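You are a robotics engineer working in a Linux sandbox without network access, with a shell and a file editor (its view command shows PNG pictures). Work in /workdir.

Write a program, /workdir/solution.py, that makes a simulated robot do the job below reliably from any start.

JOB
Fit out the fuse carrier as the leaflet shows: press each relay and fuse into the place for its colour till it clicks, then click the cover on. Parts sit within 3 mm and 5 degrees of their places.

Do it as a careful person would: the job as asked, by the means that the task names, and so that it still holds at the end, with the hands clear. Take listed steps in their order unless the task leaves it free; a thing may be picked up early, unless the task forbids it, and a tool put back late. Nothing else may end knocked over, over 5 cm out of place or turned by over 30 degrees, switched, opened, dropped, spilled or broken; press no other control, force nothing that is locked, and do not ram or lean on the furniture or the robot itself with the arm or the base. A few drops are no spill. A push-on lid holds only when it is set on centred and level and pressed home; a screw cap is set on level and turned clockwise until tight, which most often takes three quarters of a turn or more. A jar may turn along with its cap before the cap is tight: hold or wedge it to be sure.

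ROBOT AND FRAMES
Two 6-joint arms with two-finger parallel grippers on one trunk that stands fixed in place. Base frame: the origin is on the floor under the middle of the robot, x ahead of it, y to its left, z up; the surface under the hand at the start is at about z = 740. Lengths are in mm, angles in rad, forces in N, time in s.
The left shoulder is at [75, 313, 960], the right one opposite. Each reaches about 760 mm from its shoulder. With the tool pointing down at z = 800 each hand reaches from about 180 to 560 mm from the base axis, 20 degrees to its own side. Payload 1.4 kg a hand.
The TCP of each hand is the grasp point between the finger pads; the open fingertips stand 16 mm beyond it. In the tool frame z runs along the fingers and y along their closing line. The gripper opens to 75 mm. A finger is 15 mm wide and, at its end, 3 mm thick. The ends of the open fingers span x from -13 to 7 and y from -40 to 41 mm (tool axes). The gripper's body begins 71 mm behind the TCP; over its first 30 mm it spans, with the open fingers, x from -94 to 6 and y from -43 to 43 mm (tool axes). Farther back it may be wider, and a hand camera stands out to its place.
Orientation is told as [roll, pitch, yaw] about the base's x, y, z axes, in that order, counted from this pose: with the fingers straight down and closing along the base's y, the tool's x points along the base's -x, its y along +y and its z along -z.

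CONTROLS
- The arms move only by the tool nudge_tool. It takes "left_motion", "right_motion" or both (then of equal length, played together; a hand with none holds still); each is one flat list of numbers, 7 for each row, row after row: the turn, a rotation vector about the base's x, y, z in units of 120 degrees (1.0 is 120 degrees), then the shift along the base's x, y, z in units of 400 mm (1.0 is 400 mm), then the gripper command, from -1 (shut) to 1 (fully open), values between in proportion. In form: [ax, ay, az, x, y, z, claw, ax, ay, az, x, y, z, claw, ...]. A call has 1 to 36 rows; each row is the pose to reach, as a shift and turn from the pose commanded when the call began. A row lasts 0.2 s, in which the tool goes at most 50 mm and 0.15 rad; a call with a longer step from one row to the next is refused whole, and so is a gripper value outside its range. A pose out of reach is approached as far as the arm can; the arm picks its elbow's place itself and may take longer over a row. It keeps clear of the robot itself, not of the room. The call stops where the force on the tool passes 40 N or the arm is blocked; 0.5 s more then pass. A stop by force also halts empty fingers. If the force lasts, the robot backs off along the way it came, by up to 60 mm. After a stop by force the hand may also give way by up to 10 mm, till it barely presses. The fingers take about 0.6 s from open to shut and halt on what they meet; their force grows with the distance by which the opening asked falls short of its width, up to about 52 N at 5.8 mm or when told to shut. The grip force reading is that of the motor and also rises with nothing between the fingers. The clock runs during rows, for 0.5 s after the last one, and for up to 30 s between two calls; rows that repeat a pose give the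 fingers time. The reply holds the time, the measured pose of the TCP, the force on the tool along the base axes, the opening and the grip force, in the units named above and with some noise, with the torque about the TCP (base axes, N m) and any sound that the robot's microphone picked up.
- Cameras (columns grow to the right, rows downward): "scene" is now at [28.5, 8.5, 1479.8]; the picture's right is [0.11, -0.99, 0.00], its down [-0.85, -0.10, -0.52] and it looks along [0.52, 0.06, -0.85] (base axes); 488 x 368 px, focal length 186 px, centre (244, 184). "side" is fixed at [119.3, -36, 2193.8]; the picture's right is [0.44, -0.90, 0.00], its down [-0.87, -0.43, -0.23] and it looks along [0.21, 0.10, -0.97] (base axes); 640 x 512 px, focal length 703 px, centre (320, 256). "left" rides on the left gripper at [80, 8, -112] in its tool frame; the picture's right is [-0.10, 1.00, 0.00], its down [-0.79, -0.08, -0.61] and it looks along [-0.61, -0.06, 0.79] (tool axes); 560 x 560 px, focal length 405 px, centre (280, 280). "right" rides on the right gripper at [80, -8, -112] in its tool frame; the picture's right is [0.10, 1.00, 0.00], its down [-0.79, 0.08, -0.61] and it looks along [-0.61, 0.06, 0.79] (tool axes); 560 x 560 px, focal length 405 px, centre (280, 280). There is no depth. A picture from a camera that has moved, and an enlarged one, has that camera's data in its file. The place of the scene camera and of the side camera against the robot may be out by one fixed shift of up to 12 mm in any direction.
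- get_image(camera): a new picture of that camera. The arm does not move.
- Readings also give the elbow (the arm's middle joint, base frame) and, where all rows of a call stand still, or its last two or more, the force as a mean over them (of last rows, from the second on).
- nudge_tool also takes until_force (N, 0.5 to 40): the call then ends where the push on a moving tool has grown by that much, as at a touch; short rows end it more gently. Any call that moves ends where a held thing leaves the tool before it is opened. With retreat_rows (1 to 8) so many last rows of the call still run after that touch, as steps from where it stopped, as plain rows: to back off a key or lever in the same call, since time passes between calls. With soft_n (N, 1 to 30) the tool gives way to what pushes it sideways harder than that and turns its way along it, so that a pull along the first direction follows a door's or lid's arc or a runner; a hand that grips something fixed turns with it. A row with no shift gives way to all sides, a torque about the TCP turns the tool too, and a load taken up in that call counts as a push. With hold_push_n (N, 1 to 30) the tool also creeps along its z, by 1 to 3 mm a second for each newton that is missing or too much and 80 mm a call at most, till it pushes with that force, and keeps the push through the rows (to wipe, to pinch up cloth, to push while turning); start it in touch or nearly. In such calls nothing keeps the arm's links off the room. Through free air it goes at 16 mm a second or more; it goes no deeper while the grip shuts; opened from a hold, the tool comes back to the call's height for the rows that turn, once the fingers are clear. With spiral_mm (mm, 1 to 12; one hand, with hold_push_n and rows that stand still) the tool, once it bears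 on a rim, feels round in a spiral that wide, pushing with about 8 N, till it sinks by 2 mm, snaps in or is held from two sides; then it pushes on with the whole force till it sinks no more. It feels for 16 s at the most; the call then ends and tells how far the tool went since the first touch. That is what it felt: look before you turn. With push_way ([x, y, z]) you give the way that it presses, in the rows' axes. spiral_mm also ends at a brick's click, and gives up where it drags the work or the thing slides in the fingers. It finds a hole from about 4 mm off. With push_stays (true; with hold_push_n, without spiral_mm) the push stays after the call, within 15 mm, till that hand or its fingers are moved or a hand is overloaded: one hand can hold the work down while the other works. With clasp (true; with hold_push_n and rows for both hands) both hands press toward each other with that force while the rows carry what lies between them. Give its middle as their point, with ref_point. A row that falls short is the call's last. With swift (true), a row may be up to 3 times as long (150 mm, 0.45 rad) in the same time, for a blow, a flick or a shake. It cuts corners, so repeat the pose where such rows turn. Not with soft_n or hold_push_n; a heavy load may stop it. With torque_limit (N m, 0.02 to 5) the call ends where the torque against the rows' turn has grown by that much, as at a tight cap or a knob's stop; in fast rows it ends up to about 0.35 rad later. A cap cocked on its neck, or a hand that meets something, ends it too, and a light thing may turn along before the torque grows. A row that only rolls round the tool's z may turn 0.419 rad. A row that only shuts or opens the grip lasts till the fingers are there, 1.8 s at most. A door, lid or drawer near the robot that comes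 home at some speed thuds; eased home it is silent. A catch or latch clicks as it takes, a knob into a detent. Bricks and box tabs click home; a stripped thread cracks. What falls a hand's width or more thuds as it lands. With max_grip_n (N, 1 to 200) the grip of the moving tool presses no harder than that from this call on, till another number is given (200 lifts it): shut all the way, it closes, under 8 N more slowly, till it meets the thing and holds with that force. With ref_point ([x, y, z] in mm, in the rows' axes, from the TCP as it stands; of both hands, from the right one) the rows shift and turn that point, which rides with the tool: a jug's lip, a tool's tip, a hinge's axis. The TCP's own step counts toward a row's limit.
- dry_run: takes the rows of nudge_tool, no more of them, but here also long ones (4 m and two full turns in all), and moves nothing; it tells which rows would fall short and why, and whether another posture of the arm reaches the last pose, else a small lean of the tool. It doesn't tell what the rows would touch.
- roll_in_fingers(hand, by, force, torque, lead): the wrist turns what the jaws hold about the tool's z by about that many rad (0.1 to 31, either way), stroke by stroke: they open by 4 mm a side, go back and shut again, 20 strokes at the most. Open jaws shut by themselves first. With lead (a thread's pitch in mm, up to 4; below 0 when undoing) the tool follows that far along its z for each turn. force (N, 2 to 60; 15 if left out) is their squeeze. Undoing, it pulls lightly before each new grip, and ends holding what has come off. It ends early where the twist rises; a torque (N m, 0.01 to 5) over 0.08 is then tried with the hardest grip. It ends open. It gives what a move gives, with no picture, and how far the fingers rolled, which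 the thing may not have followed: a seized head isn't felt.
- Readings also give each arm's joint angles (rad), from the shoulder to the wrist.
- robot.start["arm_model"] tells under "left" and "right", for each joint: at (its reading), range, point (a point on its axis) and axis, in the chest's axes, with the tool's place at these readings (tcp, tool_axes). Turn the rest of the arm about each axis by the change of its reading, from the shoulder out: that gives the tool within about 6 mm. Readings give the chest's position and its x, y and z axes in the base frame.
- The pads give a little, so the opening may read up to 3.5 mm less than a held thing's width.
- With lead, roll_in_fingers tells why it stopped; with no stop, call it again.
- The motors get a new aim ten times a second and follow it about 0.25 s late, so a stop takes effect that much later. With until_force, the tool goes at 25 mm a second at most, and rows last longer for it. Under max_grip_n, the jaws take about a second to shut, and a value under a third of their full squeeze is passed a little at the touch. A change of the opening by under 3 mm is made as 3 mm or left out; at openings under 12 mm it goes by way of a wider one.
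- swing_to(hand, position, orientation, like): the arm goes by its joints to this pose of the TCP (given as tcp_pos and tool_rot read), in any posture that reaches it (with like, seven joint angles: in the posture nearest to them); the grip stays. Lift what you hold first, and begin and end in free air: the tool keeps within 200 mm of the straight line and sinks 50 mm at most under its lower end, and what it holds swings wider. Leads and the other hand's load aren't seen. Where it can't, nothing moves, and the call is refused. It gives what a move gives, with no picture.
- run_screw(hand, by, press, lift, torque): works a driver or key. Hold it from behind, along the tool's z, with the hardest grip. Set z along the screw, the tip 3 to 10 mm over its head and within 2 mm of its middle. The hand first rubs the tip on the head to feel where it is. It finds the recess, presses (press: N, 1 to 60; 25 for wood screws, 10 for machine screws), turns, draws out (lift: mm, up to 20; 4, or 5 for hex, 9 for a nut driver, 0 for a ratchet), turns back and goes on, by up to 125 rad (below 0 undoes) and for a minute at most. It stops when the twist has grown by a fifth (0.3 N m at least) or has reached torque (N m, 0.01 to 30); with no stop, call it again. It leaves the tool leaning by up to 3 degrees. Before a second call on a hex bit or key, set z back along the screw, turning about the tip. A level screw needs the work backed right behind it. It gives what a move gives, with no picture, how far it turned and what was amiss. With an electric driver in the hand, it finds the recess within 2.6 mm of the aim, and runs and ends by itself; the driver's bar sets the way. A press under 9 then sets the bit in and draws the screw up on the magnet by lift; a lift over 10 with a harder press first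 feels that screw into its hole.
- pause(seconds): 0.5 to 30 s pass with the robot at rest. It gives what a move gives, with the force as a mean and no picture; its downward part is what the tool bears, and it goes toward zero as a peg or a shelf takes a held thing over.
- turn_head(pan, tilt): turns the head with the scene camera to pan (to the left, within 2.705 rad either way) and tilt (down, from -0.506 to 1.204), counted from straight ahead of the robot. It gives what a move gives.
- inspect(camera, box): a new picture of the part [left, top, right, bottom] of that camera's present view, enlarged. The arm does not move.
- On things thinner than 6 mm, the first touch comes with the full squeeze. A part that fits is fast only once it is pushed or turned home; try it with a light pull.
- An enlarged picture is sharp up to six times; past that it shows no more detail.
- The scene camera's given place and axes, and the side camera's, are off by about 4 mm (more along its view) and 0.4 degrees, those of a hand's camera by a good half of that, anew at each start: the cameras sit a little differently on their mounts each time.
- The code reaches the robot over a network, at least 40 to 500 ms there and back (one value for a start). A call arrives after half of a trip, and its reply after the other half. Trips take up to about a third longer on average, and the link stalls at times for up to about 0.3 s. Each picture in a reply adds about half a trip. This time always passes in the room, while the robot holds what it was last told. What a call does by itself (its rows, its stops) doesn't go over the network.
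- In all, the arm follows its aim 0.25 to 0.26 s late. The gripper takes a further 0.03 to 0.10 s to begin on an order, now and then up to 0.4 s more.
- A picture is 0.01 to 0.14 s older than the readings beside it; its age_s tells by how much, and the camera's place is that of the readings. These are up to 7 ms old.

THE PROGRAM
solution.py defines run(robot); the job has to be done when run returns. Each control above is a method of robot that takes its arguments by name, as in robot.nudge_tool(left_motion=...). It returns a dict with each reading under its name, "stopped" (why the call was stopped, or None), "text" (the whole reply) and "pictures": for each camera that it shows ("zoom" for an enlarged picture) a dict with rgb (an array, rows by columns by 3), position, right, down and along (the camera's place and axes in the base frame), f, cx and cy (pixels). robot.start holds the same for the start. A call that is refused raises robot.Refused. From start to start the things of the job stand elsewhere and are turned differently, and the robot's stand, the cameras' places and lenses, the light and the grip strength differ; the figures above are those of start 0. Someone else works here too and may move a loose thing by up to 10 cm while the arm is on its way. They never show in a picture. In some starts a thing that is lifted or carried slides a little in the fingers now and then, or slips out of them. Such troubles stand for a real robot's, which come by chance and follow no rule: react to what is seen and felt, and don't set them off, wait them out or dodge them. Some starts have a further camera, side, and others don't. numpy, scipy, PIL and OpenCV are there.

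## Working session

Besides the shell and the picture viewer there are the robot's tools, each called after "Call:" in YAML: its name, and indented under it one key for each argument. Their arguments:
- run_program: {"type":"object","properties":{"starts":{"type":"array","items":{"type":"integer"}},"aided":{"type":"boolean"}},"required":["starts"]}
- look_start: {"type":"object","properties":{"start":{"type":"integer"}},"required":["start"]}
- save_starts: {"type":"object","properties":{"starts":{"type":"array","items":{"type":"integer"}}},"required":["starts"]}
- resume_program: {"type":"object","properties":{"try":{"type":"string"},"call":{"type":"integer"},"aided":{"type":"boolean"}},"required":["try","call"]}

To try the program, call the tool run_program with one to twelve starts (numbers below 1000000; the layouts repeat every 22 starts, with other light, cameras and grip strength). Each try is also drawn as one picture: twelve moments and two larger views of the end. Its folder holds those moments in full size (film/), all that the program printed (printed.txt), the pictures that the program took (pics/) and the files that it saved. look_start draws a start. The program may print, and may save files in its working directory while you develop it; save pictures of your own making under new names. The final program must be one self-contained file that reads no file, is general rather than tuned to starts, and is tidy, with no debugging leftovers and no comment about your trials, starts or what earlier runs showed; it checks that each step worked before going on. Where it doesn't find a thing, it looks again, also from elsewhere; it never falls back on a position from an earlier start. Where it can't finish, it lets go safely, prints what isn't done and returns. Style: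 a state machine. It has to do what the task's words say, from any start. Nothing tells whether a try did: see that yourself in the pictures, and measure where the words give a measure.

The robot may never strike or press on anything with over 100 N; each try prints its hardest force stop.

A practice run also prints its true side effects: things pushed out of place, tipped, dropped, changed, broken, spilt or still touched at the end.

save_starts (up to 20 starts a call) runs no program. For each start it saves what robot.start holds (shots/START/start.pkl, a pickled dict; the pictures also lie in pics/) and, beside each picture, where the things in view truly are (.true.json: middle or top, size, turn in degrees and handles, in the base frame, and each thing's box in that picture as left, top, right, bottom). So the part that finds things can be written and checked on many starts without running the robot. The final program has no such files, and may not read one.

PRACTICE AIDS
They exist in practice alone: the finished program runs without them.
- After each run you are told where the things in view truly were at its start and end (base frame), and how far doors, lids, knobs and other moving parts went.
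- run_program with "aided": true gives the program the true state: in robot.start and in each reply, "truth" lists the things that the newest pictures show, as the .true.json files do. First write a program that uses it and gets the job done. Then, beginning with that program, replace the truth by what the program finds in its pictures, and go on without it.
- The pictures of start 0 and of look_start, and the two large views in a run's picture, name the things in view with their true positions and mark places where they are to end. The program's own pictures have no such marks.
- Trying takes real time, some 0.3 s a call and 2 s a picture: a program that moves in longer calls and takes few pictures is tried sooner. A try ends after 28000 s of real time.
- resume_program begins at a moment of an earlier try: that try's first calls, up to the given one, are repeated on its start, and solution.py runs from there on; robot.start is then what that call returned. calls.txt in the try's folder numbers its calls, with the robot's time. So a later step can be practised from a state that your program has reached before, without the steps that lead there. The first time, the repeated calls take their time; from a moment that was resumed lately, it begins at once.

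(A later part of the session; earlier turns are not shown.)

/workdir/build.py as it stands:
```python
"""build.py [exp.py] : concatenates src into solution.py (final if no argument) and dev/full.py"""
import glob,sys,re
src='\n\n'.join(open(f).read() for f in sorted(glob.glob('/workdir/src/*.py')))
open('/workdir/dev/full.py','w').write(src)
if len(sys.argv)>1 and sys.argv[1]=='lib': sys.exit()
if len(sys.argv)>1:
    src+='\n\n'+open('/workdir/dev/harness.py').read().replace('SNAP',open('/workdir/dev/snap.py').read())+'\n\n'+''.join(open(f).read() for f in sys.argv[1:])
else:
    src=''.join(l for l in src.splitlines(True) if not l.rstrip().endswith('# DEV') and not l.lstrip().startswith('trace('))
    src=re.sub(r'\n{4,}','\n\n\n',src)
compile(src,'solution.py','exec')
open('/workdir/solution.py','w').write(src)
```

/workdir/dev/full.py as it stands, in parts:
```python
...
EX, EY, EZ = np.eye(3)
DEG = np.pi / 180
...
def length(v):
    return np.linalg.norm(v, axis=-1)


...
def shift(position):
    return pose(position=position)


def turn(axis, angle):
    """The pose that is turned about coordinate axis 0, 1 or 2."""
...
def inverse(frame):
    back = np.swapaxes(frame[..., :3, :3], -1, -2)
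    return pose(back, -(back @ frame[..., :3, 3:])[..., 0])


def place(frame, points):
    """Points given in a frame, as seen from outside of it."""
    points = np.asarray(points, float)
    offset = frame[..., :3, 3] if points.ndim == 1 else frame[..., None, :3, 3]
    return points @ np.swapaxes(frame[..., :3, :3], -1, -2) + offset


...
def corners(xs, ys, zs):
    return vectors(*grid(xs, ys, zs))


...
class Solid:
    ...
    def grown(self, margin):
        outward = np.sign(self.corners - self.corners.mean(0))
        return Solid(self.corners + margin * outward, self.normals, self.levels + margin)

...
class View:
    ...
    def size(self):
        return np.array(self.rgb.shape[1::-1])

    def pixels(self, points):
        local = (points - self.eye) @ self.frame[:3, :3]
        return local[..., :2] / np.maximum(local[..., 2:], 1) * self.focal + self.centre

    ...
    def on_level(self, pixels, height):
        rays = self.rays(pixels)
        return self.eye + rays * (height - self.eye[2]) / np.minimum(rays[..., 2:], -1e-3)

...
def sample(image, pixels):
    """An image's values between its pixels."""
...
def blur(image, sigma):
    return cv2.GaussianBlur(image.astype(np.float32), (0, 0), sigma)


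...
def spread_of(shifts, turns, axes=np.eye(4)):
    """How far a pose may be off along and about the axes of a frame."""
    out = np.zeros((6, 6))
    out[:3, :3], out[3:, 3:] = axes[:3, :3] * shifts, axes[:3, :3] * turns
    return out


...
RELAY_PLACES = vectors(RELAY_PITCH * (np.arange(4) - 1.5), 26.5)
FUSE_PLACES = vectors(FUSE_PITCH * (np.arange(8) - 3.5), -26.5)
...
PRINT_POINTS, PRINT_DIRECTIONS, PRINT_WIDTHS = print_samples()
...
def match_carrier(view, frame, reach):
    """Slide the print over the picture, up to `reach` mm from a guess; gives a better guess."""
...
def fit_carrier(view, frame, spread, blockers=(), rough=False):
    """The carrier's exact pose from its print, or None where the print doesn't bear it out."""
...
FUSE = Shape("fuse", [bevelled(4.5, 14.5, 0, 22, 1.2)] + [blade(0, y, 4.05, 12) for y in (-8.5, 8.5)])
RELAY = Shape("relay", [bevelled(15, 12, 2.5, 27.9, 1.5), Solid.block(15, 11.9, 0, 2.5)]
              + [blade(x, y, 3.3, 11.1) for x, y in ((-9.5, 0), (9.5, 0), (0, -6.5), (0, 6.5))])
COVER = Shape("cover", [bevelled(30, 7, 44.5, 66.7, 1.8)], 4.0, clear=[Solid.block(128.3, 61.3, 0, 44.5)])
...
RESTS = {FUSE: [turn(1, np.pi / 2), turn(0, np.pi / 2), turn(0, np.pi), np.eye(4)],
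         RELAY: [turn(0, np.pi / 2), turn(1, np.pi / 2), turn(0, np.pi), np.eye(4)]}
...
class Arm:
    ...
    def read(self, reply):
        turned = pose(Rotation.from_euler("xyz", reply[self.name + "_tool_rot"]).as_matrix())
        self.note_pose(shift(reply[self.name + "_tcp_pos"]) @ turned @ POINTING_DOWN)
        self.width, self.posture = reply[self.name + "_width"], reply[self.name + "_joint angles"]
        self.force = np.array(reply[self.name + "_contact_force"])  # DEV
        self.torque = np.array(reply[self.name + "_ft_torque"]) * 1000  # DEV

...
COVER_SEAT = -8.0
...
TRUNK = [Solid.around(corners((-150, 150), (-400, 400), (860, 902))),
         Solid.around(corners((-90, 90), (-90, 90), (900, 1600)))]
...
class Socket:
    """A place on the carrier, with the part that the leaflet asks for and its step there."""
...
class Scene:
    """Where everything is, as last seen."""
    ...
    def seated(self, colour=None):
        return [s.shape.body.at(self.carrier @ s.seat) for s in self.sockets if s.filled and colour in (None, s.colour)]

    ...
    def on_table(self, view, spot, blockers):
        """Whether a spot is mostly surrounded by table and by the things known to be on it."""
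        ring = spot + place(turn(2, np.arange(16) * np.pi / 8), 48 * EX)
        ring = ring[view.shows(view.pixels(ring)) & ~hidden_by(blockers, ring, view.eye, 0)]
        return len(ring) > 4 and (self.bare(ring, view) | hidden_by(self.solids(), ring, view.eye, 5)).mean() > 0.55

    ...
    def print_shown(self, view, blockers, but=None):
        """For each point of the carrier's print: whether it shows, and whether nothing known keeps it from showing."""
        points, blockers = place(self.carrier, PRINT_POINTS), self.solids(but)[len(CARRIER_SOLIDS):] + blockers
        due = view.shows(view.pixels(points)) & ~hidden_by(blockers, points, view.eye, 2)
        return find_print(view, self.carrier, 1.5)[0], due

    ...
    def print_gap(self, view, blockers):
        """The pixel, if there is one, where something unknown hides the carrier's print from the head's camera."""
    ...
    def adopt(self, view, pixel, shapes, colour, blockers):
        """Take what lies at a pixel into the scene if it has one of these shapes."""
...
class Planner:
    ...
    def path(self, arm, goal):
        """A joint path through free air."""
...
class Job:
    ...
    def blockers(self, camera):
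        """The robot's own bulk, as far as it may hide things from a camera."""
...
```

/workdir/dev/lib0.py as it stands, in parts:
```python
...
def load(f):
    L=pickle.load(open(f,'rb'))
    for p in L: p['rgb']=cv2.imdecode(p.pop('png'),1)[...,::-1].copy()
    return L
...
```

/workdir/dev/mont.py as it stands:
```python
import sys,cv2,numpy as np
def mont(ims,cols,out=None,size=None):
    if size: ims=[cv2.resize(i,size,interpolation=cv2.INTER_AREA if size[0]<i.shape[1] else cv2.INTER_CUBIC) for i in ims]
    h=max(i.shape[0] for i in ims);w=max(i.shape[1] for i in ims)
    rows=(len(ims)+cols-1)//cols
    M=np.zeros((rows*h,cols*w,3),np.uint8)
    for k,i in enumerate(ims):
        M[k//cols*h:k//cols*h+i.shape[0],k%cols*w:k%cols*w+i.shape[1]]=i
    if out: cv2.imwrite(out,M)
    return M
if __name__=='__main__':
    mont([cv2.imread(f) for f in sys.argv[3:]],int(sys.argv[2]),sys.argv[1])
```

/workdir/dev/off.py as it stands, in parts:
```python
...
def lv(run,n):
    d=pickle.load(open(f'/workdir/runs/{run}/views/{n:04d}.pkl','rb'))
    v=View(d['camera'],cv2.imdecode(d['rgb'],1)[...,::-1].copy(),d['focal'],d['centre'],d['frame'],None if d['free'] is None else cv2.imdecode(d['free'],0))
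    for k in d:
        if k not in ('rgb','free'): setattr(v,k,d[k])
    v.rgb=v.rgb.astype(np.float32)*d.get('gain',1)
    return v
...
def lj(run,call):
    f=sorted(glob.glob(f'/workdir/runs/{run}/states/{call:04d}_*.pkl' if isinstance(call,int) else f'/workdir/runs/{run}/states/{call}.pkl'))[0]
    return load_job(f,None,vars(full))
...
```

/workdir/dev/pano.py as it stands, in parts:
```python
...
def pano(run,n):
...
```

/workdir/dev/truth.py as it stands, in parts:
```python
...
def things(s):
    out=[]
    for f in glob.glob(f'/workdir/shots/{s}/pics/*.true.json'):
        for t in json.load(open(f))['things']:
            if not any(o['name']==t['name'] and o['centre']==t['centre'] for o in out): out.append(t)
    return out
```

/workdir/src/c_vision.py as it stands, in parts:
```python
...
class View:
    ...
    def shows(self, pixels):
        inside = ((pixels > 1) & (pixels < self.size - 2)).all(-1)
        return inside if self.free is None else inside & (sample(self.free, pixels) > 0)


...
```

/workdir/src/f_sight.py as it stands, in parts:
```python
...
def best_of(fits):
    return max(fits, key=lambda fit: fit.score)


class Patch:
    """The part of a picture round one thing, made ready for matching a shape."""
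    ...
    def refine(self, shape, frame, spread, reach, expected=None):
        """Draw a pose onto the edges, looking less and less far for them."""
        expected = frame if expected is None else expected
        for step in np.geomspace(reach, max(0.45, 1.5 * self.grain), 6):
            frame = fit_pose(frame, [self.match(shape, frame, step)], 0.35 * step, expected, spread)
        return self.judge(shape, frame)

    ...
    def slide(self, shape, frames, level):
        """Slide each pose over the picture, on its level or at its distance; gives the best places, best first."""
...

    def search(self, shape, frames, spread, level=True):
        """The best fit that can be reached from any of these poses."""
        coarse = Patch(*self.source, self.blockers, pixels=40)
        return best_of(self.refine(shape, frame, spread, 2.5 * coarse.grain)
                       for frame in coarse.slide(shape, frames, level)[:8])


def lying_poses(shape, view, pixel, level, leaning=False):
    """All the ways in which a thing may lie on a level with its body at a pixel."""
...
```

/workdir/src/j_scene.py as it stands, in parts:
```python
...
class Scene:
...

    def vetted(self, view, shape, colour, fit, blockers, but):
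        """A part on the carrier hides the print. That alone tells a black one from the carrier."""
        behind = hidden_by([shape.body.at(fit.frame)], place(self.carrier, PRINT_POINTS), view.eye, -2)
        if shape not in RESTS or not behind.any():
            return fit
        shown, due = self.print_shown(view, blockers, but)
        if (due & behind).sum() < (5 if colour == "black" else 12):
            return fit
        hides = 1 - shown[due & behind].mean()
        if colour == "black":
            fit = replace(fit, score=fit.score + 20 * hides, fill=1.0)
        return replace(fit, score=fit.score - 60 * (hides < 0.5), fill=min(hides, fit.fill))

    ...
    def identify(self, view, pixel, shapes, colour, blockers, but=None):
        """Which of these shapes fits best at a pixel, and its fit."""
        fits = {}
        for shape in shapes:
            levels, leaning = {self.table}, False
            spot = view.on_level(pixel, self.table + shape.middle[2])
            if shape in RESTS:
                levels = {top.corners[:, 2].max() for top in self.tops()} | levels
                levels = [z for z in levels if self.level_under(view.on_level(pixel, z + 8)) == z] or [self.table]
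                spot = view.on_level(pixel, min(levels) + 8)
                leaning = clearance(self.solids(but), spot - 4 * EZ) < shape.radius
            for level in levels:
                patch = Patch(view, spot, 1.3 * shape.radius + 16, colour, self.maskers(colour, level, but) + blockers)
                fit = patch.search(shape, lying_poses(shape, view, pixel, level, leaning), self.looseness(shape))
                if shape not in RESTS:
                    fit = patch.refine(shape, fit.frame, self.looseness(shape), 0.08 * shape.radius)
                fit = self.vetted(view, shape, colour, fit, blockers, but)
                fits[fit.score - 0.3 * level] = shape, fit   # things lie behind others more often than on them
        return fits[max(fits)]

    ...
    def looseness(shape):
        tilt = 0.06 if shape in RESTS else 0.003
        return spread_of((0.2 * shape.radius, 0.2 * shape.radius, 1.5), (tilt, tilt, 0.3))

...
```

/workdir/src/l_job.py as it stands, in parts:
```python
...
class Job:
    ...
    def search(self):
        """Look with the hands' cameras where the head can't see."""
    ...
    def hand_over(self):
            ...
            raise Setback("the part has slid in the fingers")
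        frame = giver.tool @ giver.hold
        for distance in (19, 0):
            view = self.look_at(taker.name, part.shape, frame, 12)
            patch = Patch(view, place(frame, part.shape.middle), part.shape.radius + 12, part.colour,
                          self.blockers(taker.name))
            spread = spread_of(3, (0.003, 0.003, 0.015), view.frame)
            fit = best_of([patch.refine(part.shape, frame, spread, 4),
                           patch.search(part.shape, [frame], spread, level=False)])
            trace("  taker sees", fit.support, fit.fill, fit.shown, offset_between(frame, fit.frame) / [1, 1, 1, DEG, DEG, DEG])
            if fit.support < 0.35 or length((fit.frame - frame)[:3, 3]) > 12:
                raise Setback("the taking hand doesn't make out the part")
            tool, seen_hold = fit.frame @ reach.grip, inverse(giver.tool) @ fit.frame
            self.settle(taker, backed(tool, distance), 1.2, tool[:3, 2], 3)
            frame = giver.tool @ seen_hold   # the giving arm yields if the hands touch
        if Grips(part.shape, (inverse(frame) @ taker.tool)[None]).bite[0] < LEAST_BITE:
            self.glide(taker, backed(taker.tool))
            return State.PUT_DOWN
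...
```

View /workdir/v/ab.png

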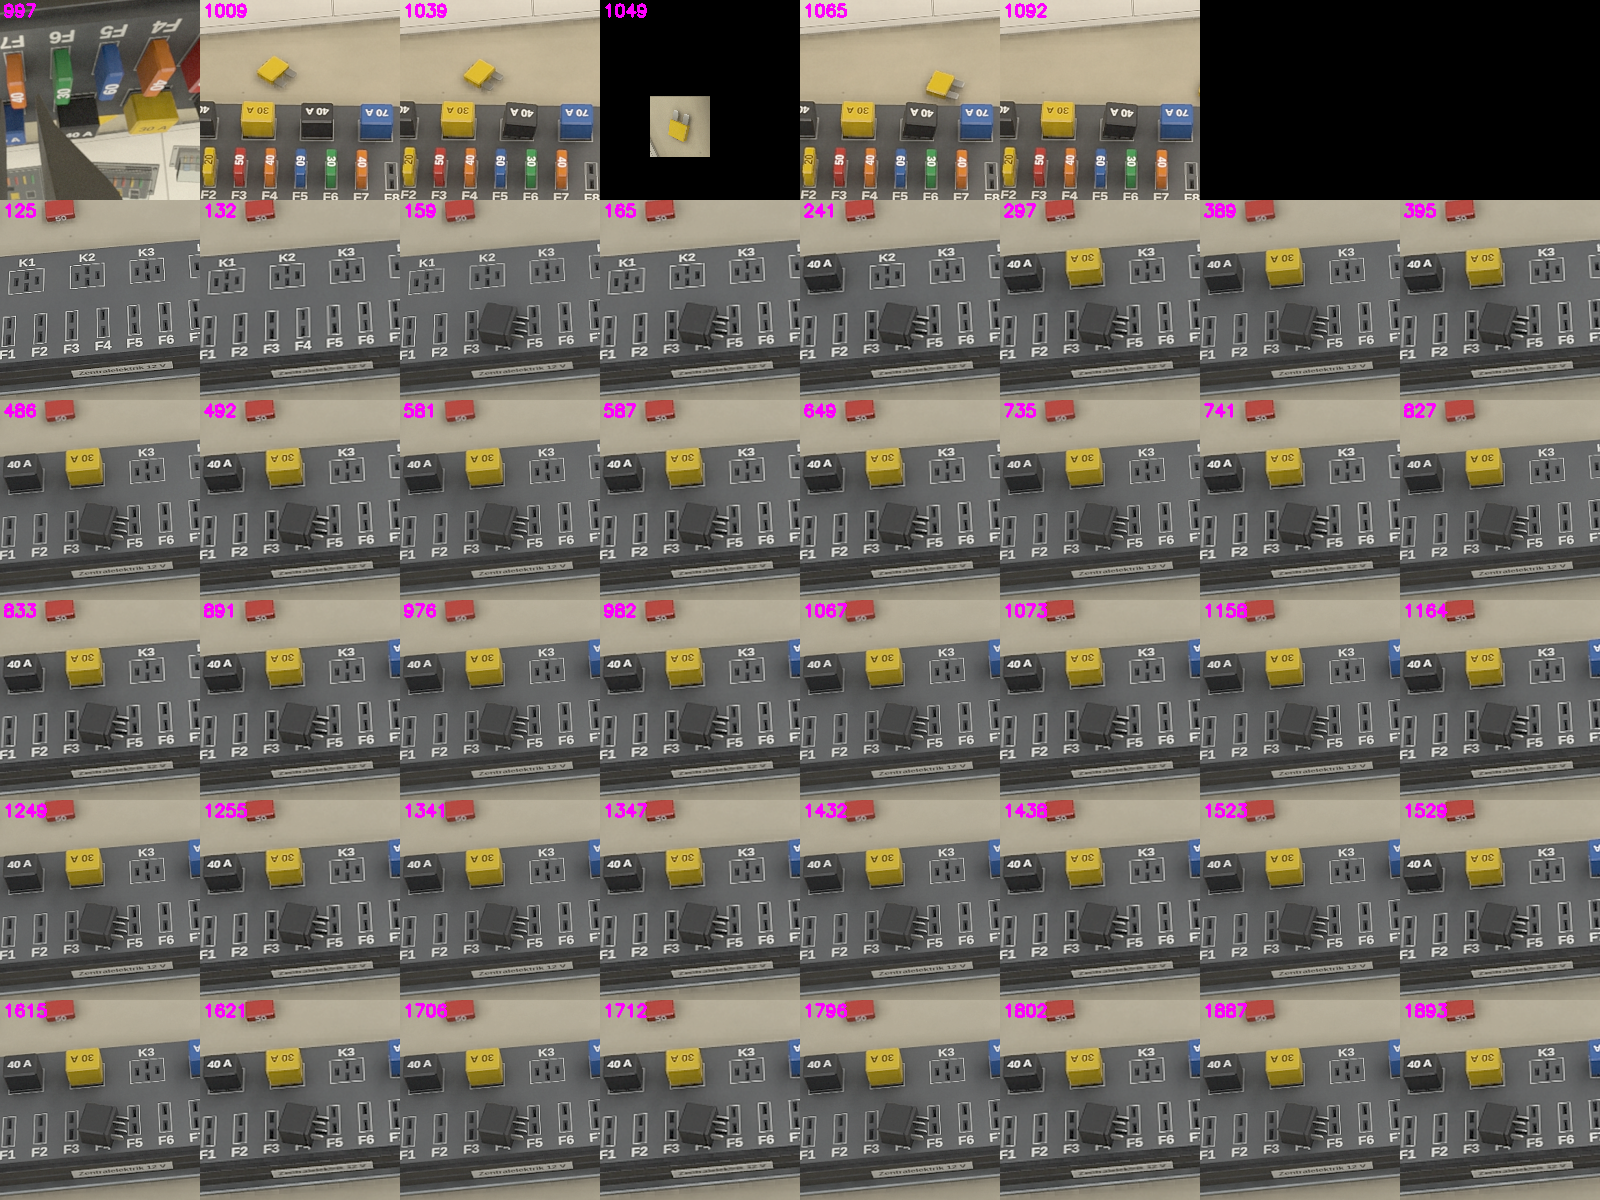

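```bash
cd /workdir && sed -n 1,144p src/d_carrier.py
```

```text
# ------------------------------------------------------------- the carrier
# Its frame lies in the middle of its top, x from F1 to F8 and y toward the relays.

CARRIER_HEIGHT = 40.0
CARRIER_HALF = np.array([125.0, 58.5])
RELAY_PITCH, FUSE_PITCH = 56.0, 28.0
RELAY_PLACES = vectors(RELAY_PITCH * (np.arange(4) - 1.5), 26.5)
FUSE_PLACES = vectors(FUSE_PITCH * (np.arange(8) - 3.5), -26.5)


def printed_strokes():
    """The straight white strokes on the carrier: x0, y0, x1, y1 and width."""
    def outline(x, y):
        return [(-x, -y, x, -y, 0.8), (-x, y, x, y, 0.8), (-x, -y, -x, y, 0.8), (x, -y, x, y, 0.8)]

    letter_k = [(-6.15, 16.6, -6.15, 25.2, 1.8)]
    letter_f = [(-5.74, -28.5, -5.74, -20.0, 1.8), (-4.7, -20.2, -0.3, -20.2, 1.4), (-4.7, -24.2, -0.5, -24.2, 1.4)]
    marks = [(RELAY_PLACES, outline(15.8, 12.8) + letter_k), (FUSE_PLACES, outline(5.33, 15.35) + letter_f)]
    return np.vstack([np.array(strokes) + (x, y, x, y, 0) for places, strokes in marks for x, y, _ in places])


def print_samples():
    """Points along the strokes, with each stroke's direction and width."""
    rows = []
    for x0, y0, x1, y1, width in printed_strokes():
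        start, run = vectors(x0, y0), vectors(x1 - x0, y1 - y0)
        count = max(1, int(length(run) / 2.5))
        rows += [np.r_[start + run * (i + 0.5) / count, unit(run), width] for i in range(count)]
    rows = np.array(rows)
    return rows[:, :3], rows[:, 3:6], rows[:, 6]


def print_template():
    """The carrier's top at one pixel to the mm."""
    image = np.zeros((112 * 4, 244 * 4), np.float32)
    for x0, y0, x1, y1, width in np.round((printed_strokes() + (122, 56, 122, 56, 0)) * 4).astype(int):
        cv2.line(image, (x0, y0), (x1, y1), 1, width)
    return blur(cv2.resize(image, (244, 112), interpolation=cv2.INTER_AREA), 1.3)


PRINT_POINTS, PRINT_DIRECTIONS, PRINT_WIDTHS = print_samples()
PRINT_SIDEWAYS = np.cross(PRINT_DIRECTIONS, EZ)
PRINT_TEMPLATE = print_template()


def match_carrier(view, frame, reach):
    """Slide the print over the picture, up to `reach` mm from a guess; gives a better guess."""
    half = np.array([122, 56]) + reach
    x, y = np.meshgrid(*(np.arange(-h, h, 0.5) + 0.25 for h in half))
    pixels = view.pixels(place(frame, vectors(x, y)))
    white = np.log(sample(view.rgb.min(-1).astype(np.float32), pixels) + 20)
    ridges = np.minimum(white - cv2.morphologyEx(white, cv2.MORPH_OPEN, np.ones((9, 9))), 0.45)
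    seen = view.shows(pixels)
    layers = np.dstack([ridges * seen, seen]).astype(np.float32)
    layers = blur(cv2.resize(layers, tuple(2 * half), interpolation=cv2.INTER_AREA), 1)
    template = PRINT_TEMPLATE - PRINT_TEMPLATE.mean()
    steps = np.arange(-(reach // 10), reach // 10 + 1)
    best = (-np.inf, None, None)
    for yaw, scale in itertools.product(2 * DEG * steps, 1 + 0.015 * steps[steps % 2 == 0]):
        linear = turn(2, yaw)[:2, :2] * scale
        warp = np.column_stack([linear, half - 0.5 - linear @ (half - 0.5)])
        ridges, shown = cv2.split(cv2.warpAffine(
            layers, warp, tuple(2 * half), flags=cv2.INTER_LINEAR | cv2.WARP_INVERSE_MAP))
        agreement, energy, expected = (
            cv2.matchTemplate(a, b, cv2.TM_CCORR)
            for a, b in ((ridges, template), (ridges ** 2, np.ones_like(template)), (shown, template ** 2)))
        _, top, _, corner = cv2.minMaxLoc(agreement / np.sqrt((energy + 5) * (expected + 20)))
        if top > best[0]:
            best = (top, linear, linear @ (np.array(corner) - reach))
    points = PRINT_POINTS[::5]
    found = view.pixels(place(frame, vectors(*(points[:, :2] @ best[1].T + best[2]).T)))

    def errors(twist):
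        return np.r_[(view.pixels(place(frame @ from_twist(twist), points)) - found).ravel(), twist[3:5] * 150]

    return frame @ from_twist(least_squares(errors, np.zeros(6)).x)


def find_print(view, frame, reach):
    """Which of the print's points show within `reach` mm to either side of where they should be, and how far off."""
    steps = np.arange(-reach - 2, reach + 2.01, 0.1)
    pixels = view.pixels(place(frame, PRINT_POINTS[:, None] + steps[:, None] * PRINT_SIDEWAYS[:, None]))
    profile = cv2.GaussianBlur(sample(view.rgb.min(-1).astype(np.float32), pixels), (21, 1), 3.5)
    flanks = np.where(PRINT_WIDTHS[:, None] > 1, np.maximum(profile[:, 2:-38], profile[:, 38:-2]),
                      np.maximum(profile[:, 8:-32], profile[:, 32:-8]))
    ridge = profile[:, 20:-20] - flanks
    peak, rows = ridge.argmax(1), np.arange(len(ridge))
    height = ridge[rows, peak]
    good = view.shows(pixels).all(1) & (height > 8) & (peak > 0) & (peak < ridge.shape[1] - 1)
    window = np.arange(-15, 16)
    crest = profile[rows[:, None], peak[:, None] + 20 + window] - (profile[rows, peak + 20] - 0.6 * height)[:, None]
    crest = np.maximum(crest, 1e-6)
    return good, steps[peak + 20] + 0.1 * (crest @ window) / crest.sum(1)


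def match_print(view, frame, reach, hidden):
    good, offsets = find_print(view, frame, reach)
    good &= ~hidden
    found, normals = across(view, place(frame, PRINT_POINTS + offsets[:, None] * PRINT_SIDEWAYS),
                            PRINT_DIRECTIONS @ frame[:3, :3].T)
    return Matches(view, PRINT_POINTS[good], found[good], normals[good], np.ones(good.sum()))


def fit_carrier(view, frame, spread, blockers=(), rough=False):
    """The carrier's exact pose from its print, or None where the print doesn't bear it out."""
    def support(candidate):
        return (np.abs(match_print(view, candidate, 1, hidden).misses(candidate)) < 0.3).sum()

    expected = frame
    hidden = hidden_by(blockers, place(frame, PRINT_POINTS), view.eye)
    for reach in (4, 4, 3, 2, 1.5, 1):
        matches = match_print(view, frame, reach, hidden)
        if len(matches.points) < 25:
            return None
        frame = fit_pose(frame, [matches], 0.35 * reach, expected, spread)
    visible = (view.shows(view.pixels(place(frame, PRINT_POINTS))) & ~hidden).sum()
    trace("  carrier", view.camera, support(frame), visible, offset_between(expected, frame) / [1, 1, 1, DEG, DEG, DEG])
    if support(frame) < max(25, (0.4 if rough else 0.35) * visible):
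        return None
    if rough:   # the print repeats, so a fit from a rough guess may be a whole relay's place out
        rivals = [frame @ shift(EX * way * RELAY_PITCH) for way in (-1, 1)]
        rival = max((fit_pose(r, [match_print(view, r, 1.5, hidden)], 0.5, r, spread) for r in rivals), key=support)
        frame = rival if support(rival) > 1.1 * support(frame) else frame
    return frame


def carrier_guesses(view, table):
    """Poses of the places that are dark and full of fine white print, best first."""
    x, y = np.meshgrid(np.arange(200, 900, 2.0), np.arange(-640, 640, 2.0))
    pixels = view.pixels(vectors(x, y, table + CARRIER_HEIGHT))
    grey = np.log(sample(view.rgb.max(-1).astype(np.float32), pixels) + 20)
    ground = cv2.morphologyEx(grey, cv2.MORPH_OPEN, np.ones((5, 5)))
    seen = view.shows(pixels)
    dark = np.clip((np.median(grey[seen]) - ground) / 0.25 - 1, 0, 1) * seen
    printed = (dark * np.minimum(blur((grey - ground) * dark, 5), 0.06))[::2, ::2]
    x, y = x[::2, ::2], y[::2, ::2]
    offsets = vectors(*np.meshgrid(np.arange(-140, 141, 4.0), np.arange(-140, 141, 4.0)))
    yaws = np.arange(-180, 0, 3) * DEG
    tops = [(abs(place(turn(2, -yaw), offsets)[..., :2]) < CARRIER_HALF).all(-1) for yaw in yaws]
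    scores = np.array([cv2.filter2D(printed, -1, top / top.sum(), borderType=cv2.BORDER_CONSTANT) for top in tops])
    for _ in range(4):
        k, row, column = np.unravel_index(scores.argmax(), scores.shape)
        yield shift((x[row, column], y[row, column], table + CARRIER_HEIGHT)) @ turn(2, yaws[k])
        scores[:, np.hypot(x - x[row, column], y - y[row, column]) < 60] = -np.inf
```

```bash
cd /workdir && python build.py lib && cd dev && cat >> pano.py <<'E'
import full
np.set_printoptions(precision=2,suppress=True,linewidth=200)
def say(*a):
    if a[0]!='view': print(*[round(float(x),2) if isinstance(x,(float,np.floating)) else x for x in a])
COL=['black','yellow','black','blue','green','yellow','red','orange','blue','green','orange','yellow']
def scene_at(v,c,filled=()):
    sc=Scene(shift((*c[:2],780))@turn(2,(c[2]%180-180)*DEG)); sc.overview=v
    sc.sockets=[Socket(f"K{k+1}",RELAY,COL[k],shift(p),0) for k,p in enumerate(RELAY_PLACES)]+[Socket(f"F{k+1}",FUSE,COL[4+k],shift(p),1+k//4) for k,p in enumerate(FUSE_PLACES)]+[Socket("cover",COVER,"dark",shift(COVER_SEAT*EZ),3)]
    for k in filled: sc.sockets[k].filled=sc.sockets[k].home=sc.sockets[k].clicked=True
    seen=fit_carrier(v,match_carrier(v,sc.carrier,30),spread_of(20,0.01),sc.seated())
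    sc.fix=sc.carrier@inverse(seen); v.frame=sc.fix@v.frame
    return sc
E
python - <<'E'
from pano import *
run='049_start151'
for n,filled in ((160,()),(236,(0,)),(292,(0,1))):
    v=pano(run,n); sc=scene_at(v,(481,140,-83.5),filled); B=[TRUNK[0].grown(16)]
    shown,due=sc.print_shown(v,B); print(n,len(shown),due.sum(),(due&~shown).sum(),PRINT_POINTS[due&~shown][:,:2].round().tolist())
    spots = corners(np.arange(-120, 121, 4), np.arange(-56, 65, 4), 0)
    missing = (cdist(spots, PRINT_POINTS) < 16) @ (due * np.where(shown, -0.5, 1)); print(' gap',missing.max(),spots[missing.argmax()])
    full.trace=say
    for px in sc.print_gap(v,B)+[v.pixels(np.array([444,150,792.]))]: sc.dismissed.clear(); sc.things.clear(); print(sc.on_table(v,v.on_level(px,748),B)); sc.adopt(v,px,[RELAY],'black',B)
    full.trace=lambda *a:None
E
```

```text
160 484 484 43 [[-98.0, 39.0], [-37.0, 39.0], [-34.0, 47.0], [42.0, 14.0], [14.0, 39.0], [88.0, 39.0], [-104.0, -51.0], [-48.0, -51.0], [-18.0, -42.0], [-15.0, -42.0], [-13.0, -42.0], [-10.0, -42.0], [-18.0, -11.0], [-15.0, -11.0], [-13.0, -11.0], [-10.0, -11.0], [-19.0, -41.0], [-19.0, -38.0], [-19.0, -35.0], [-19.0, -33.0], [-19.0, -30.0], [-19.0, -28.0], [-19.0, -25.0], [-19.0, -23.0], [-19.0, -20.0], [-19.0, -18.0], [-19.0, -15.0], [-19.0, -12.0], [-9.0, -41.0], [-9.0, -38.0], [-9.0, -35.0], [-9.0, -33.0], [-9.0, -30.0], [-9.0, -28.0], [-9.0, -23.0], [-9.0, -20.0], [-9.0, -18.0], [-9.0, -15.0], [-9.0, -12.0], [-20.0, -48.0], [-16.0, -47.0], [9.0, -23.0], [92.0, -51.0]]
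 gap 25.5 [-16. -28.   0.]
True
  no relay black [426.04 127.58 802.7 ] -25.77 0.66 0.32 1.0
True
  found relay black [444.03 153.07 792.  ] 58.29 0.68 0.97 0.94
236 484 437 41 [[-37.0, 39.0], [-34.0, 47.0], [42.0, 14.0], [88.0, 39.0], [-104.0, -51.0], [-48.0, -51.0], [-18.0, -42.0], [-15.0, -42.0], [-13.0, -42.0], [-10.0, -42.0], [-18.0, -11.0], [-15.0, -11.0], [-13.0, -11.0], [-10.0, -11.0], [-19.0, -41.0], [-19.0, -38.0], [-19.0, -35.0], [-19.0, -33.0], [-19.0, -30.0], [-19.0, -28.0], [-19.0, -25.0], [-19.0, -23.0], [-19.0, -20.0], [-19.0, -18.0], [-19.0, -15.0], [-19.0, -12.0], [-9.0, -41.0], [-9.0, -38.0], [-9.0, -35.0], [-9.0, -33.0], [-9.0, -30.0], [-9.0, -28.0], [-9.0, -23.0], [-9.0, -20.0], [-9.0, -18.0], [-9.0, -15.0], [-9.0, -12.0], [-20.0, -48.0], [-16.0, -47.0], [9.0, -23.0], [92.0, -51.0]]
 gap 25.5 [-16. -28.   0.]
True
  no relay black [426.02 127.55 802.7 ] -25.59 0.66 0.32 1.0
True
  found relay black [444.12 153.04 792.  ] 62.47 0.72 0.97 0.91
292 484 390 40 [[42.0, 14.0], [14.0, 39.0], [88.0, 39.0], [-104.0, -51.0], [-48.0, -51.0], [-18.0, -42.0], [-15.0, -42.0], [-13.0, -42.0], [-10.0, -42.0], [-18.0, -11.0], [-15.0, -11.0], [-13.0, -11.0], [-10.0, -11.0], [-19.0, -41.0], [-19.0, -38.0], [-19.0, -35.0], [-19.0, -33.0], [-19.0, -30.0], [-19.0, -28.0], [-19.0, -25.0], [-19.0, -23.0], [-19.0, -20.0], [-19.0, -18.0], [-19.0, -15.0], [-19.0, -12.0], [-9.0, -41.0], [-9.0, -38.0], [-9.0, -35.0], [-9.0, -33.0], [-9.0, -30.0], [-9.0, -28.0], [-9.0, -23.0], [-9.0, -20.0], [-9.0, -18.0], [-9.0, -15.0], [-9.0, -12.0], [-20.0, -48.0], [-16.0, -47.0], [9.0, -23.0], [92.0, -51.0]]
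 gap 25.5 [-16. -28.   0.]
True
  no relay black [426.03 127.54 802.68] -25.55 0.66 0.32 1.0
True
  no relay black [426.   127.58 802.65] -24.63 0.67 0.32 1.0
```

```bash
cd /workdir/dev && cat z3.py; cat inject.py; cat only.py covonly.py mid.py; sed -n 1,53p ../src/e_shapes.py; tail -3 ../src/e_shapes.py
```

```text
"""rediscover everything, also the big things, in the first survey after the leaflet and compare with the truth"""
from off import *
import os
seen=set(); R=[]
for d in sorted(glob.glob('/workdir/runs/02[4-9]*')+glob.glob('/workdir/runs/0[34]*'))[::-1]:
    run=os.path.basename(d); st=d.split('start')[1]
    if not os.path.exists(d+'/log.txt'): continue
    L=[l.split() for l in open(d+'/log.txt') if 'STATE APPROACH' in l or 'STATE SEARCH' in l]
    if st in seen or not L or L[0][5]!='K1': continue
    seen.add(st); R.append((run,st,L[0]))
for run,st,w in R[int(sys.argv[1])::2]:
    v=lv(run,int(w[1][1:])); job=lj(run,f'{int(w[0][1:]):04d}_{w[4]}'); sc=job.scene
    old=[t for t in sc.things if t.shape not in RESTS]
    sc.overview=v; sc.things=[]; sc.dismissed=[]; t=time.time(); sc.discover(v,job.blockers('scene')); sc.update(v,job.blockers('scene'))
    T=[x for x in v.truth if ('fuse' in x['name'] or 'relay' in x['name']) and not any(k in x['name'] for k in ('rack','carrier','cover'))]
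    out=[]; used=set()
    for th in sc.things:
        if th.shape in RESTS:
            x=min(T,key=lambda x:length(np.array(x['centre'])-th.middle)); e=length(np.array(x['centre'])-th.middle); used.add(id(x))
            if e>25 or th.shape.name not in x['name']: out.append((th.colour,th.shape.name,x['name'],round(e),round(th.support,2)))
    big=[(o.shape.name,[(round(length(t.middle-o.middle)),round(float(t.support),2)) for t in sc.all_of(o.shape)]) for o in old]
    print(st,len(T),'%.0fs'%(time.time()-t),out,'missed',[x['name'] for x in T if id(x) not in used],[b for b in big if not b[1] or b[1][0][0]>4 or b[0]=='cover'],flush=True)
MOST_EFFORT = 130
_set_in, _dropped = Job.set_in, set()
def _dropping(self):
    rng = np.random.default_rng(int(abs(self.scene.carrier[1, 3]) * 100) + len(_dropped))
    if self.socket.name not in _dropped and self.socket.shape is not COVER:
        _dropped.add(self.socket.name)
        if rng.random() < (0.7 if self.socket.colour == 'black' else 0.35):
            arm = self.holder
            self.park(self.rig.other(arm))
            tool = self.scene.carrier @ self.reach.frame @ inverse(arm.hold)
            self.travel(arm, arm.joints_for(shift(np.r_[rng.normal(0, 12, 2), rng.uniform(45, 70)]) @ tool))
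            self.rig.set_opening(arm, arm.spread + 8); self.rig.set_opening(arm, 0.0)
            raise Setback('INJECTED')
    return _set_in(self)
Job.set_in = _dropping
_read = Job.read_leaflet
def _only(self):
    s = _read(self)
    self.scene.sockets = [k for k in self.scene.sockets if k.name in ONLY]
    return s
Job.read_leaflet = _only
ONLY = ['cover']
MOST_EFFORT = 80
_pd = Planner.put_down; _n = [0]
def _once(self, arm, steps):
    _n[0] += 1
    return None if _n[0] == 1 else _pd(self, arm, steps)
Planner.put_down = _once
MOST_EFFORT = 110
# ------------------------------------------------------ shapes and their edges
# A part's frame lies in the middle of its underside and is upright when the part is seated.

def bevelled(half_x, half_y, low, high, bevel):
    half = np.array([half_x, half_y, (high - low) / 2])
    return Solid.around(np.vstack([CUBE * (half - bevel * (1 - axis)) for axis in np.eye(3)]) + EZ * (low + high) / 2)


def blade(x, y, half_width, reach):
    outline = [corners((-0.5, 0.5), (-half_width, half_width), (0, 1.7 - reach)),
               corners((-0.3, 0.3), (1.3 - half_width, half_width - 1.3), -reach)]
    return Solid.around(np.vstack(outline) + (x, y, 0))


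class Shape:
    """A rigid thing made of convex pieces, with points along their edges. The first piece is its body."""

    def __init__(self, name, pieces, spacing=2.0, clear=()):
        self.name, self.pieces, self.body = name, pieces + list(clear), pieces[0]
        self.opaque, self.spacing = pieces, spacing
        self.corners = np.vstack([piece.corners for piece in self.pieces])
        self.low, self.high = self.body.corners.min(0), self.body.corners.max(0)
        self.middle = (self.low + self.high) / 2
        self.radius = length(self.corners - self.middle).max()
        rows = []
        for index, piece in enumerate(self.pieces):
            hull = ConvexHull(piece.corners)
            for face, neighbours in enumerate(hull.neighbors):
                for corner, other in enumerate(neighbours):
                    sides = hull.equations[[face, other], :3]
                    start, end = piece.corners[np.delete(hull.simplices[face], corner)]
                    count = int(length(end - start) / spacing) if length(end - start) > 3 else 0
                    if face < other and sides[0] @ sides[1] < 0.95:
                        rows += [np.r_[start + (end - start) * (i + 0.5) / count, unit(end - start), sides.ravel(),
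                                       index] for i in range(count)]
        rows = np.array(rows)
        self.points, self.directions = rows[:, :3], rows[:, 3:6]
        self.sides, self.owners = rows[:, 6:12].reshape(-1, 2, 3), rows[:, 12]

    def solids(self, frame):
        return [piece.at(frame) for piece in self.pieces]

    def edges_seen(self, view, frame):
        """What each edge point is worth: most on the outline, less on a crease, nothing where hidden."""
        eye = place(inverse(frame), view.eye)
        sight = unit(eye - self.points)
        facing = (np.einsum("nk,nsk->ns", sight, self.sides) > 0).sum(1)
        worth = np.array([0, 1, 0.3])[facing] * np.sqrt(1.0001 - (sight * self.directions).sum(1) ** 2)
        for index, piece in enumerate(self.opaque[:2]):
            others = np.flatnonzero((worth > 0) & (self.owners != index))
            worth[others[piece.hides(self.points[others], eye, -0.05)]] = 0
        return worth

# The ways in which each thing can lie on a level, the most usual first.
RESTS = {FUSE: [turn(1, np.pi / 2), turn(0, np.pi / 2), turn(0, np.pi), np.eye(4)],
         RELAY: [turn(0, np.pi / 2), turn(1, np.pi / 2), turn(0, np.pi), np.eye(4)]}
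```

```bash
cd /workdir/dev && cp -r ../src /tmp/src_049 && cp full.py /tmp/full_049.py && cat > blk_find.py <<'E'
"""head panoramas of earlier practice runs with a loose black relay on the carrier"""
from off import *
import os
cases=[]
for d in sorted(glob.glob('/workdir/runs/0[2-9]*')):
    run=os.path.basename(d)
    if not os.path.exists(d+'/log.txt') or run<'024': continue
    seen=[]
    for l in open(d+'/log.txt'):
        w=l.split()
        if len(w)>5 and w[3]=='STATE' and w[4] in('APPROACH','SEARCH') and os.path.exists(f'{d}/views/{int(w[1][1:]):04d}.pkl'):
            raw=pickle.load(open(f'{d}/views/{int(w[1][1:]):04d}.pkl','rb'))
            if raw['camera']!='scene': continue
            for t in raw['truth'] or []:
                c=np.array(t['centre'])
                if t['name']=='relay' and 790.5<c[2]<806 and not any(length(c-s)<3 for s in seen):
                    v=lv(run,int(w[1][1:]))
                    if v.size[0]<700: continue
                    seen.append(c); col=sample(blur(v.rgb,3),v.pixels(c[None]))[0]
                    if np.ptp(col)/col.max()<.3: cases.append((run,int(w[1][1:]),f'{int(w[0][1:]):04d}_{w[4]}',c)); print(cases[-1],t.get('tilt'))
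pickle.dump(cases,open('/tmp/blk.pkl','wb'))
E
timeout 550 python blk_find.py
```

```text
('030_start27', 41, '0174_APPROACH', array([530.,  37., 797.])) 2
('030_start27', 190, '0989_SEARCH', array([532.,  39., 791.])) 6
('030_start27', 198, '1047_APPROACH', array([533.,  39., 794.])) 10
('030_start27', 205, '1104_APPROACH', array([536.,  41., 796.])) 22
('030_start31', 83, '0345_SEARCH', array([489., -94., 792.])) 90
('033_start22', 47, '0179_APPROACH', array([477., 220., 799.])) 0
('033_start22', 57, '0234_APPROACH', array([435., 228., 792.])) 90
('033_start26', 85, '0385_APPROACH', array([540., -16., 799.])) 0
('033_start26', 91, '0415_APPROACH', array([536., -22., 799.])) 0
('035_start22', 96, '0414_APPROACH', array([508., 117., 799.])) 0
('035_start30', 49, '0226_APPROACH', array([605.,  25., 799.])) 0
('035_start30', 52, '0249_APPROACH', array([603., -16., 799.])) 0
('035_start30', 97, '0510_APPROACH', array([ 527., -112.,  795.])) 90
('035_start32', 42, '0175_APPROACH', array([577., 138., 792.])) 90
('035_start35', 59, '0238_APPROACH', array([460., 180., 795.])) 90
('035_start35', 105, '0449_APPROACH', array([464., 110., 792.])) 90
```

```bash
cd /workdir && python - <<'E'
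def edit(p,*pairs):
    s=open(p).read()
    for a,b in pairs:
        assert s.count(a)==1,a; s=s.replace(a,b)
    open(p,'w').write(s)
edit('src/f_sight.py',('''    def search(self, shape, frames, spread, level=True):
        """The best fit that can be reached from any of these poses."""
        coarse = Patch(*self.source, self.blockers, pixels=40)
        return best_of(self.refine(shape, frame, spread, 2.5 * coarse.grain)
                       for frame in coarse.slide(shape, frames, level)[:8])
''','''    def search(self, shape, frames, spread, level=True, clues=()):
        """The best fits that can be reached from these poses; `clues` are points, each with a score for hiding it."""
        coarse = Patch(*self.source, self.blockers, pixels=40)
        for point, score in clues:
            if coarse.view.shows(pixel := coarse.view.pixels(point)):
                coarse.votes[round(pixel[1]), round(pixel[0]), 0] += score * (2 * shape.spacing * coarse.scale) ** 2
        return [self.refine(shape, frame, spread, 2.5 * coarse.grain)
                for frame in coarse.slide(shape, frames, level)[:8]]
'''))
edit('src/j_scene.py',('''                fit = patch.search(shape, lying_poses(shape, view, pixel, level, leaning), self.looseness(shape))
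                if shape not in RESTS:
                    fit = patch.refine(shape, fit.frame, self.looseness(shape), 0.08 * shape.radius)
                fit = self.vetted(view, shape, colour, fit, blockers, but)
''','''                poses = lying_poses(shape, view, pixel, level, leaning)
                fit = best_of(self.vetted(view, shape, colour, fit, blockers, but)
                              for fit in patch.search(shape, poses, self.looseness(shape), clues=clues))
                if shape not in RESTS:
                    fit = patch.refine(shape, fit.frame, self.looseness(shape), 0.08 * shape.radius)
'''),('''        fits = {}
        for shape in shapes:
''','''        fits, clues = {}, self.print_clues(view, blockers, but) if colour == "black" else []
        for shape in shapes:
'''),('''    def vetted(self, view''','''    def print_clues(self, view, blockers, but):
        """The points of the carrier's print, each with how much it speaks for something lying in front of it."""
        shown, due = self.print_shown(view, blockers, but)
        clarity = (shown & due).sum() / (due.sum() + 1)
        return list(zip(place(self.carrier, PRINT_POINTS[due]), np.where(shown[due], -1, clarity ** 2)))

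    def vetted(self, view'''))
edit('src/l_job.py',('''                           patch.search(part.shape, [frame], spread, level=False)])
''','''                           *patch.search(part.shape, [frame], spread, level=False)])
'''))
E
grep -n "\.search(" src/*.py; grep -n "def shows" -A6 src/c_vision.py; python build.py lib
```

```text
src/j_scene.py:221:                              for fit in patch.search(shape, poses, self.looseness(shape), clues=clues))
src/l_job.py:501:                           *patch.search(part.shape, [frame], spread, level=False)])
59:    def shows(self, pixels):
60-        inside = ((pixels > 1) & (pixels < self.size - 2)).all(-1)
61-        return inside if self.free is None else inside & (sample(self.free, pixels) > 0)
62-
63-
64-def sample(image, pixels):
65-    """An image's values between its pixels."""
```

```bash
mkdir -p /tmp/old && cp /tmp/full_049.py /tmp/old/full.py && cd /workdir/dev && cat > blk_test.py <<'E'
import sys
if sys.argv[1]=='old':
    sys.path.insert(0,'/tmp/old'); import full
from off import *
import pano
rng=np.random.default_rng(1); tot=[]
def trial(name,sc,v,B,c):
    sc.things=[t for t in sc.things if not(t.colour=='black' and length(t.middle-c)<60)]; base=list(sc.things); sc.overview=v; sc.refuted=[]; out=[]
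    gap=sc.print_gap(v,B)
    for k in range(4):
        sc.things=list(base); sc.dismissed=[]
        if not gap: out.append('nogap'); break
        ok=sc.adopt(v,gap[0]+(k>0)*rng.normal(0,4,2),[RELAY],'black',B)
        out.append(f'{length(sc.things[-1].middle-c):.0f}({sc.things[-1].support:.2f})' if ok else '--'); tot.append(ok and length(sc.things[-1].middle-c)<14)
    print(name,*out,flush=True)
for run,n,st,c in pickle.load(open('/tmp/blk.pkl','rb')):
    job=lj(run,st); trial(f'{run[:3]}/{run[9:]}/{n}',job.scene,lv(run,n),job.blockers('scene'),c)
for n,filled in ((160,()),(236,(0,)),(292,(0,1)),(977,(0,1,3))):
    v=pano.pano('049_start151',n); trial(f'151/{n}',pano.scene_at(v,(481,140,-83.5),filled),v,[TRUNK[0].grown(16)],np.array([444,147,792.]))
print(sum(tot),len(tot))
E
(time timeout 560 python blk_test.py old >/tmp/o.txt 2>&1) 2>&1 | grep real & (time timeout 560 python blk_test.py new > /tmp/n.txt 2>&1) 2>&1 | grep real; wait; paste <(awk '{printf "%-52s\n",$0}' /tmp/o.txt) <(cut -d' ' -f2- /tmp/n.txt); tail -1 /tmp/n.txt
```

```text
real	1m34.654s
real	2m0.117s
030/27/41 10(0.65) 10(0.67) 10(0.65) 10(0.65)       	10(0.65) 10(0.67) 10(0.66) 10(0.65)
030/27/190 nogap                                    	nogap
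030/27/198 nogap                                    	nogap
030/27/205 nogap                                    	nogap
030/31/83 10(0.71) 9(0.71) 9(0.70) 10(0.71)         	10(0.71) 9(0.71) 9(0.70) 10(0.70)
033/22/47 9(0.67) 9(0.69) 9(0.67) 9(0.67)           	9(0.67) 9(0.69) 9(0.67) 9(0.67)
033/22/57 12(0.62) 10(0.61) 12(0.58) 11(0.65)       	12(0.62) 10(0.61) 11(0.58) 11(0.65)
033/26/85 nogap                                     	nogap
033/26/91 9(0.72) 9(0.71) 9(0.73) 9(0.72)           	9(0.72) 9(0.71) 9(0.73) 9(0.72)
035/22/96 9(0.72) 13(0.68) 12(0.65) 9(0.73)         	9(0.72) 13(0.68) 12(0.65) 12(0.68)
035/30/49 nogap                                     	nogap
035/30/52 nogap                                     	nogap
035/30/97 7(0.71) 7(0.69) 7(0.71) 7(0.69)           	7(0.71) 7(0.69) 7(0.71) 7(0.69)
035/32/42 7(0.69) 7(0.65) 8(0.69) 8(0.69)           	7(0.69) 7(0.65) 8(0.69) 8(0.69)
035/35/59 13(0.64) 13(0.65) 13(0.65) 13(0.65)       	13(0.64) 13(0.65) 13(0.65) 13(0.65)
035/35/105 13(0.75) 13(0.75) 13(0.74) 13(0.75)      	13(0.75) 13(0.76) 13(0.74) 13(0.75)
151/160 -- 6(0.67) 6(0.66) 6(0.66)                  	6(0.66) 6(0.67) 6(0.66) 6(0.66)
151/236 -- -- 6(0.65) --                            	6(0.71) 6(0.65) 7(0.68) 6(0.71)
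151/292 -- -- 6(0.64) 6(0.64)                       	6(0.68) 7(0.68) 6(0.64) 7(0.67)
151/977 -- -- 6(0.63) 6(0.63)                       	6(0.68) 6(0.67) 6(0.70) 6(0.63)
48 56                                               	56
56 56
```

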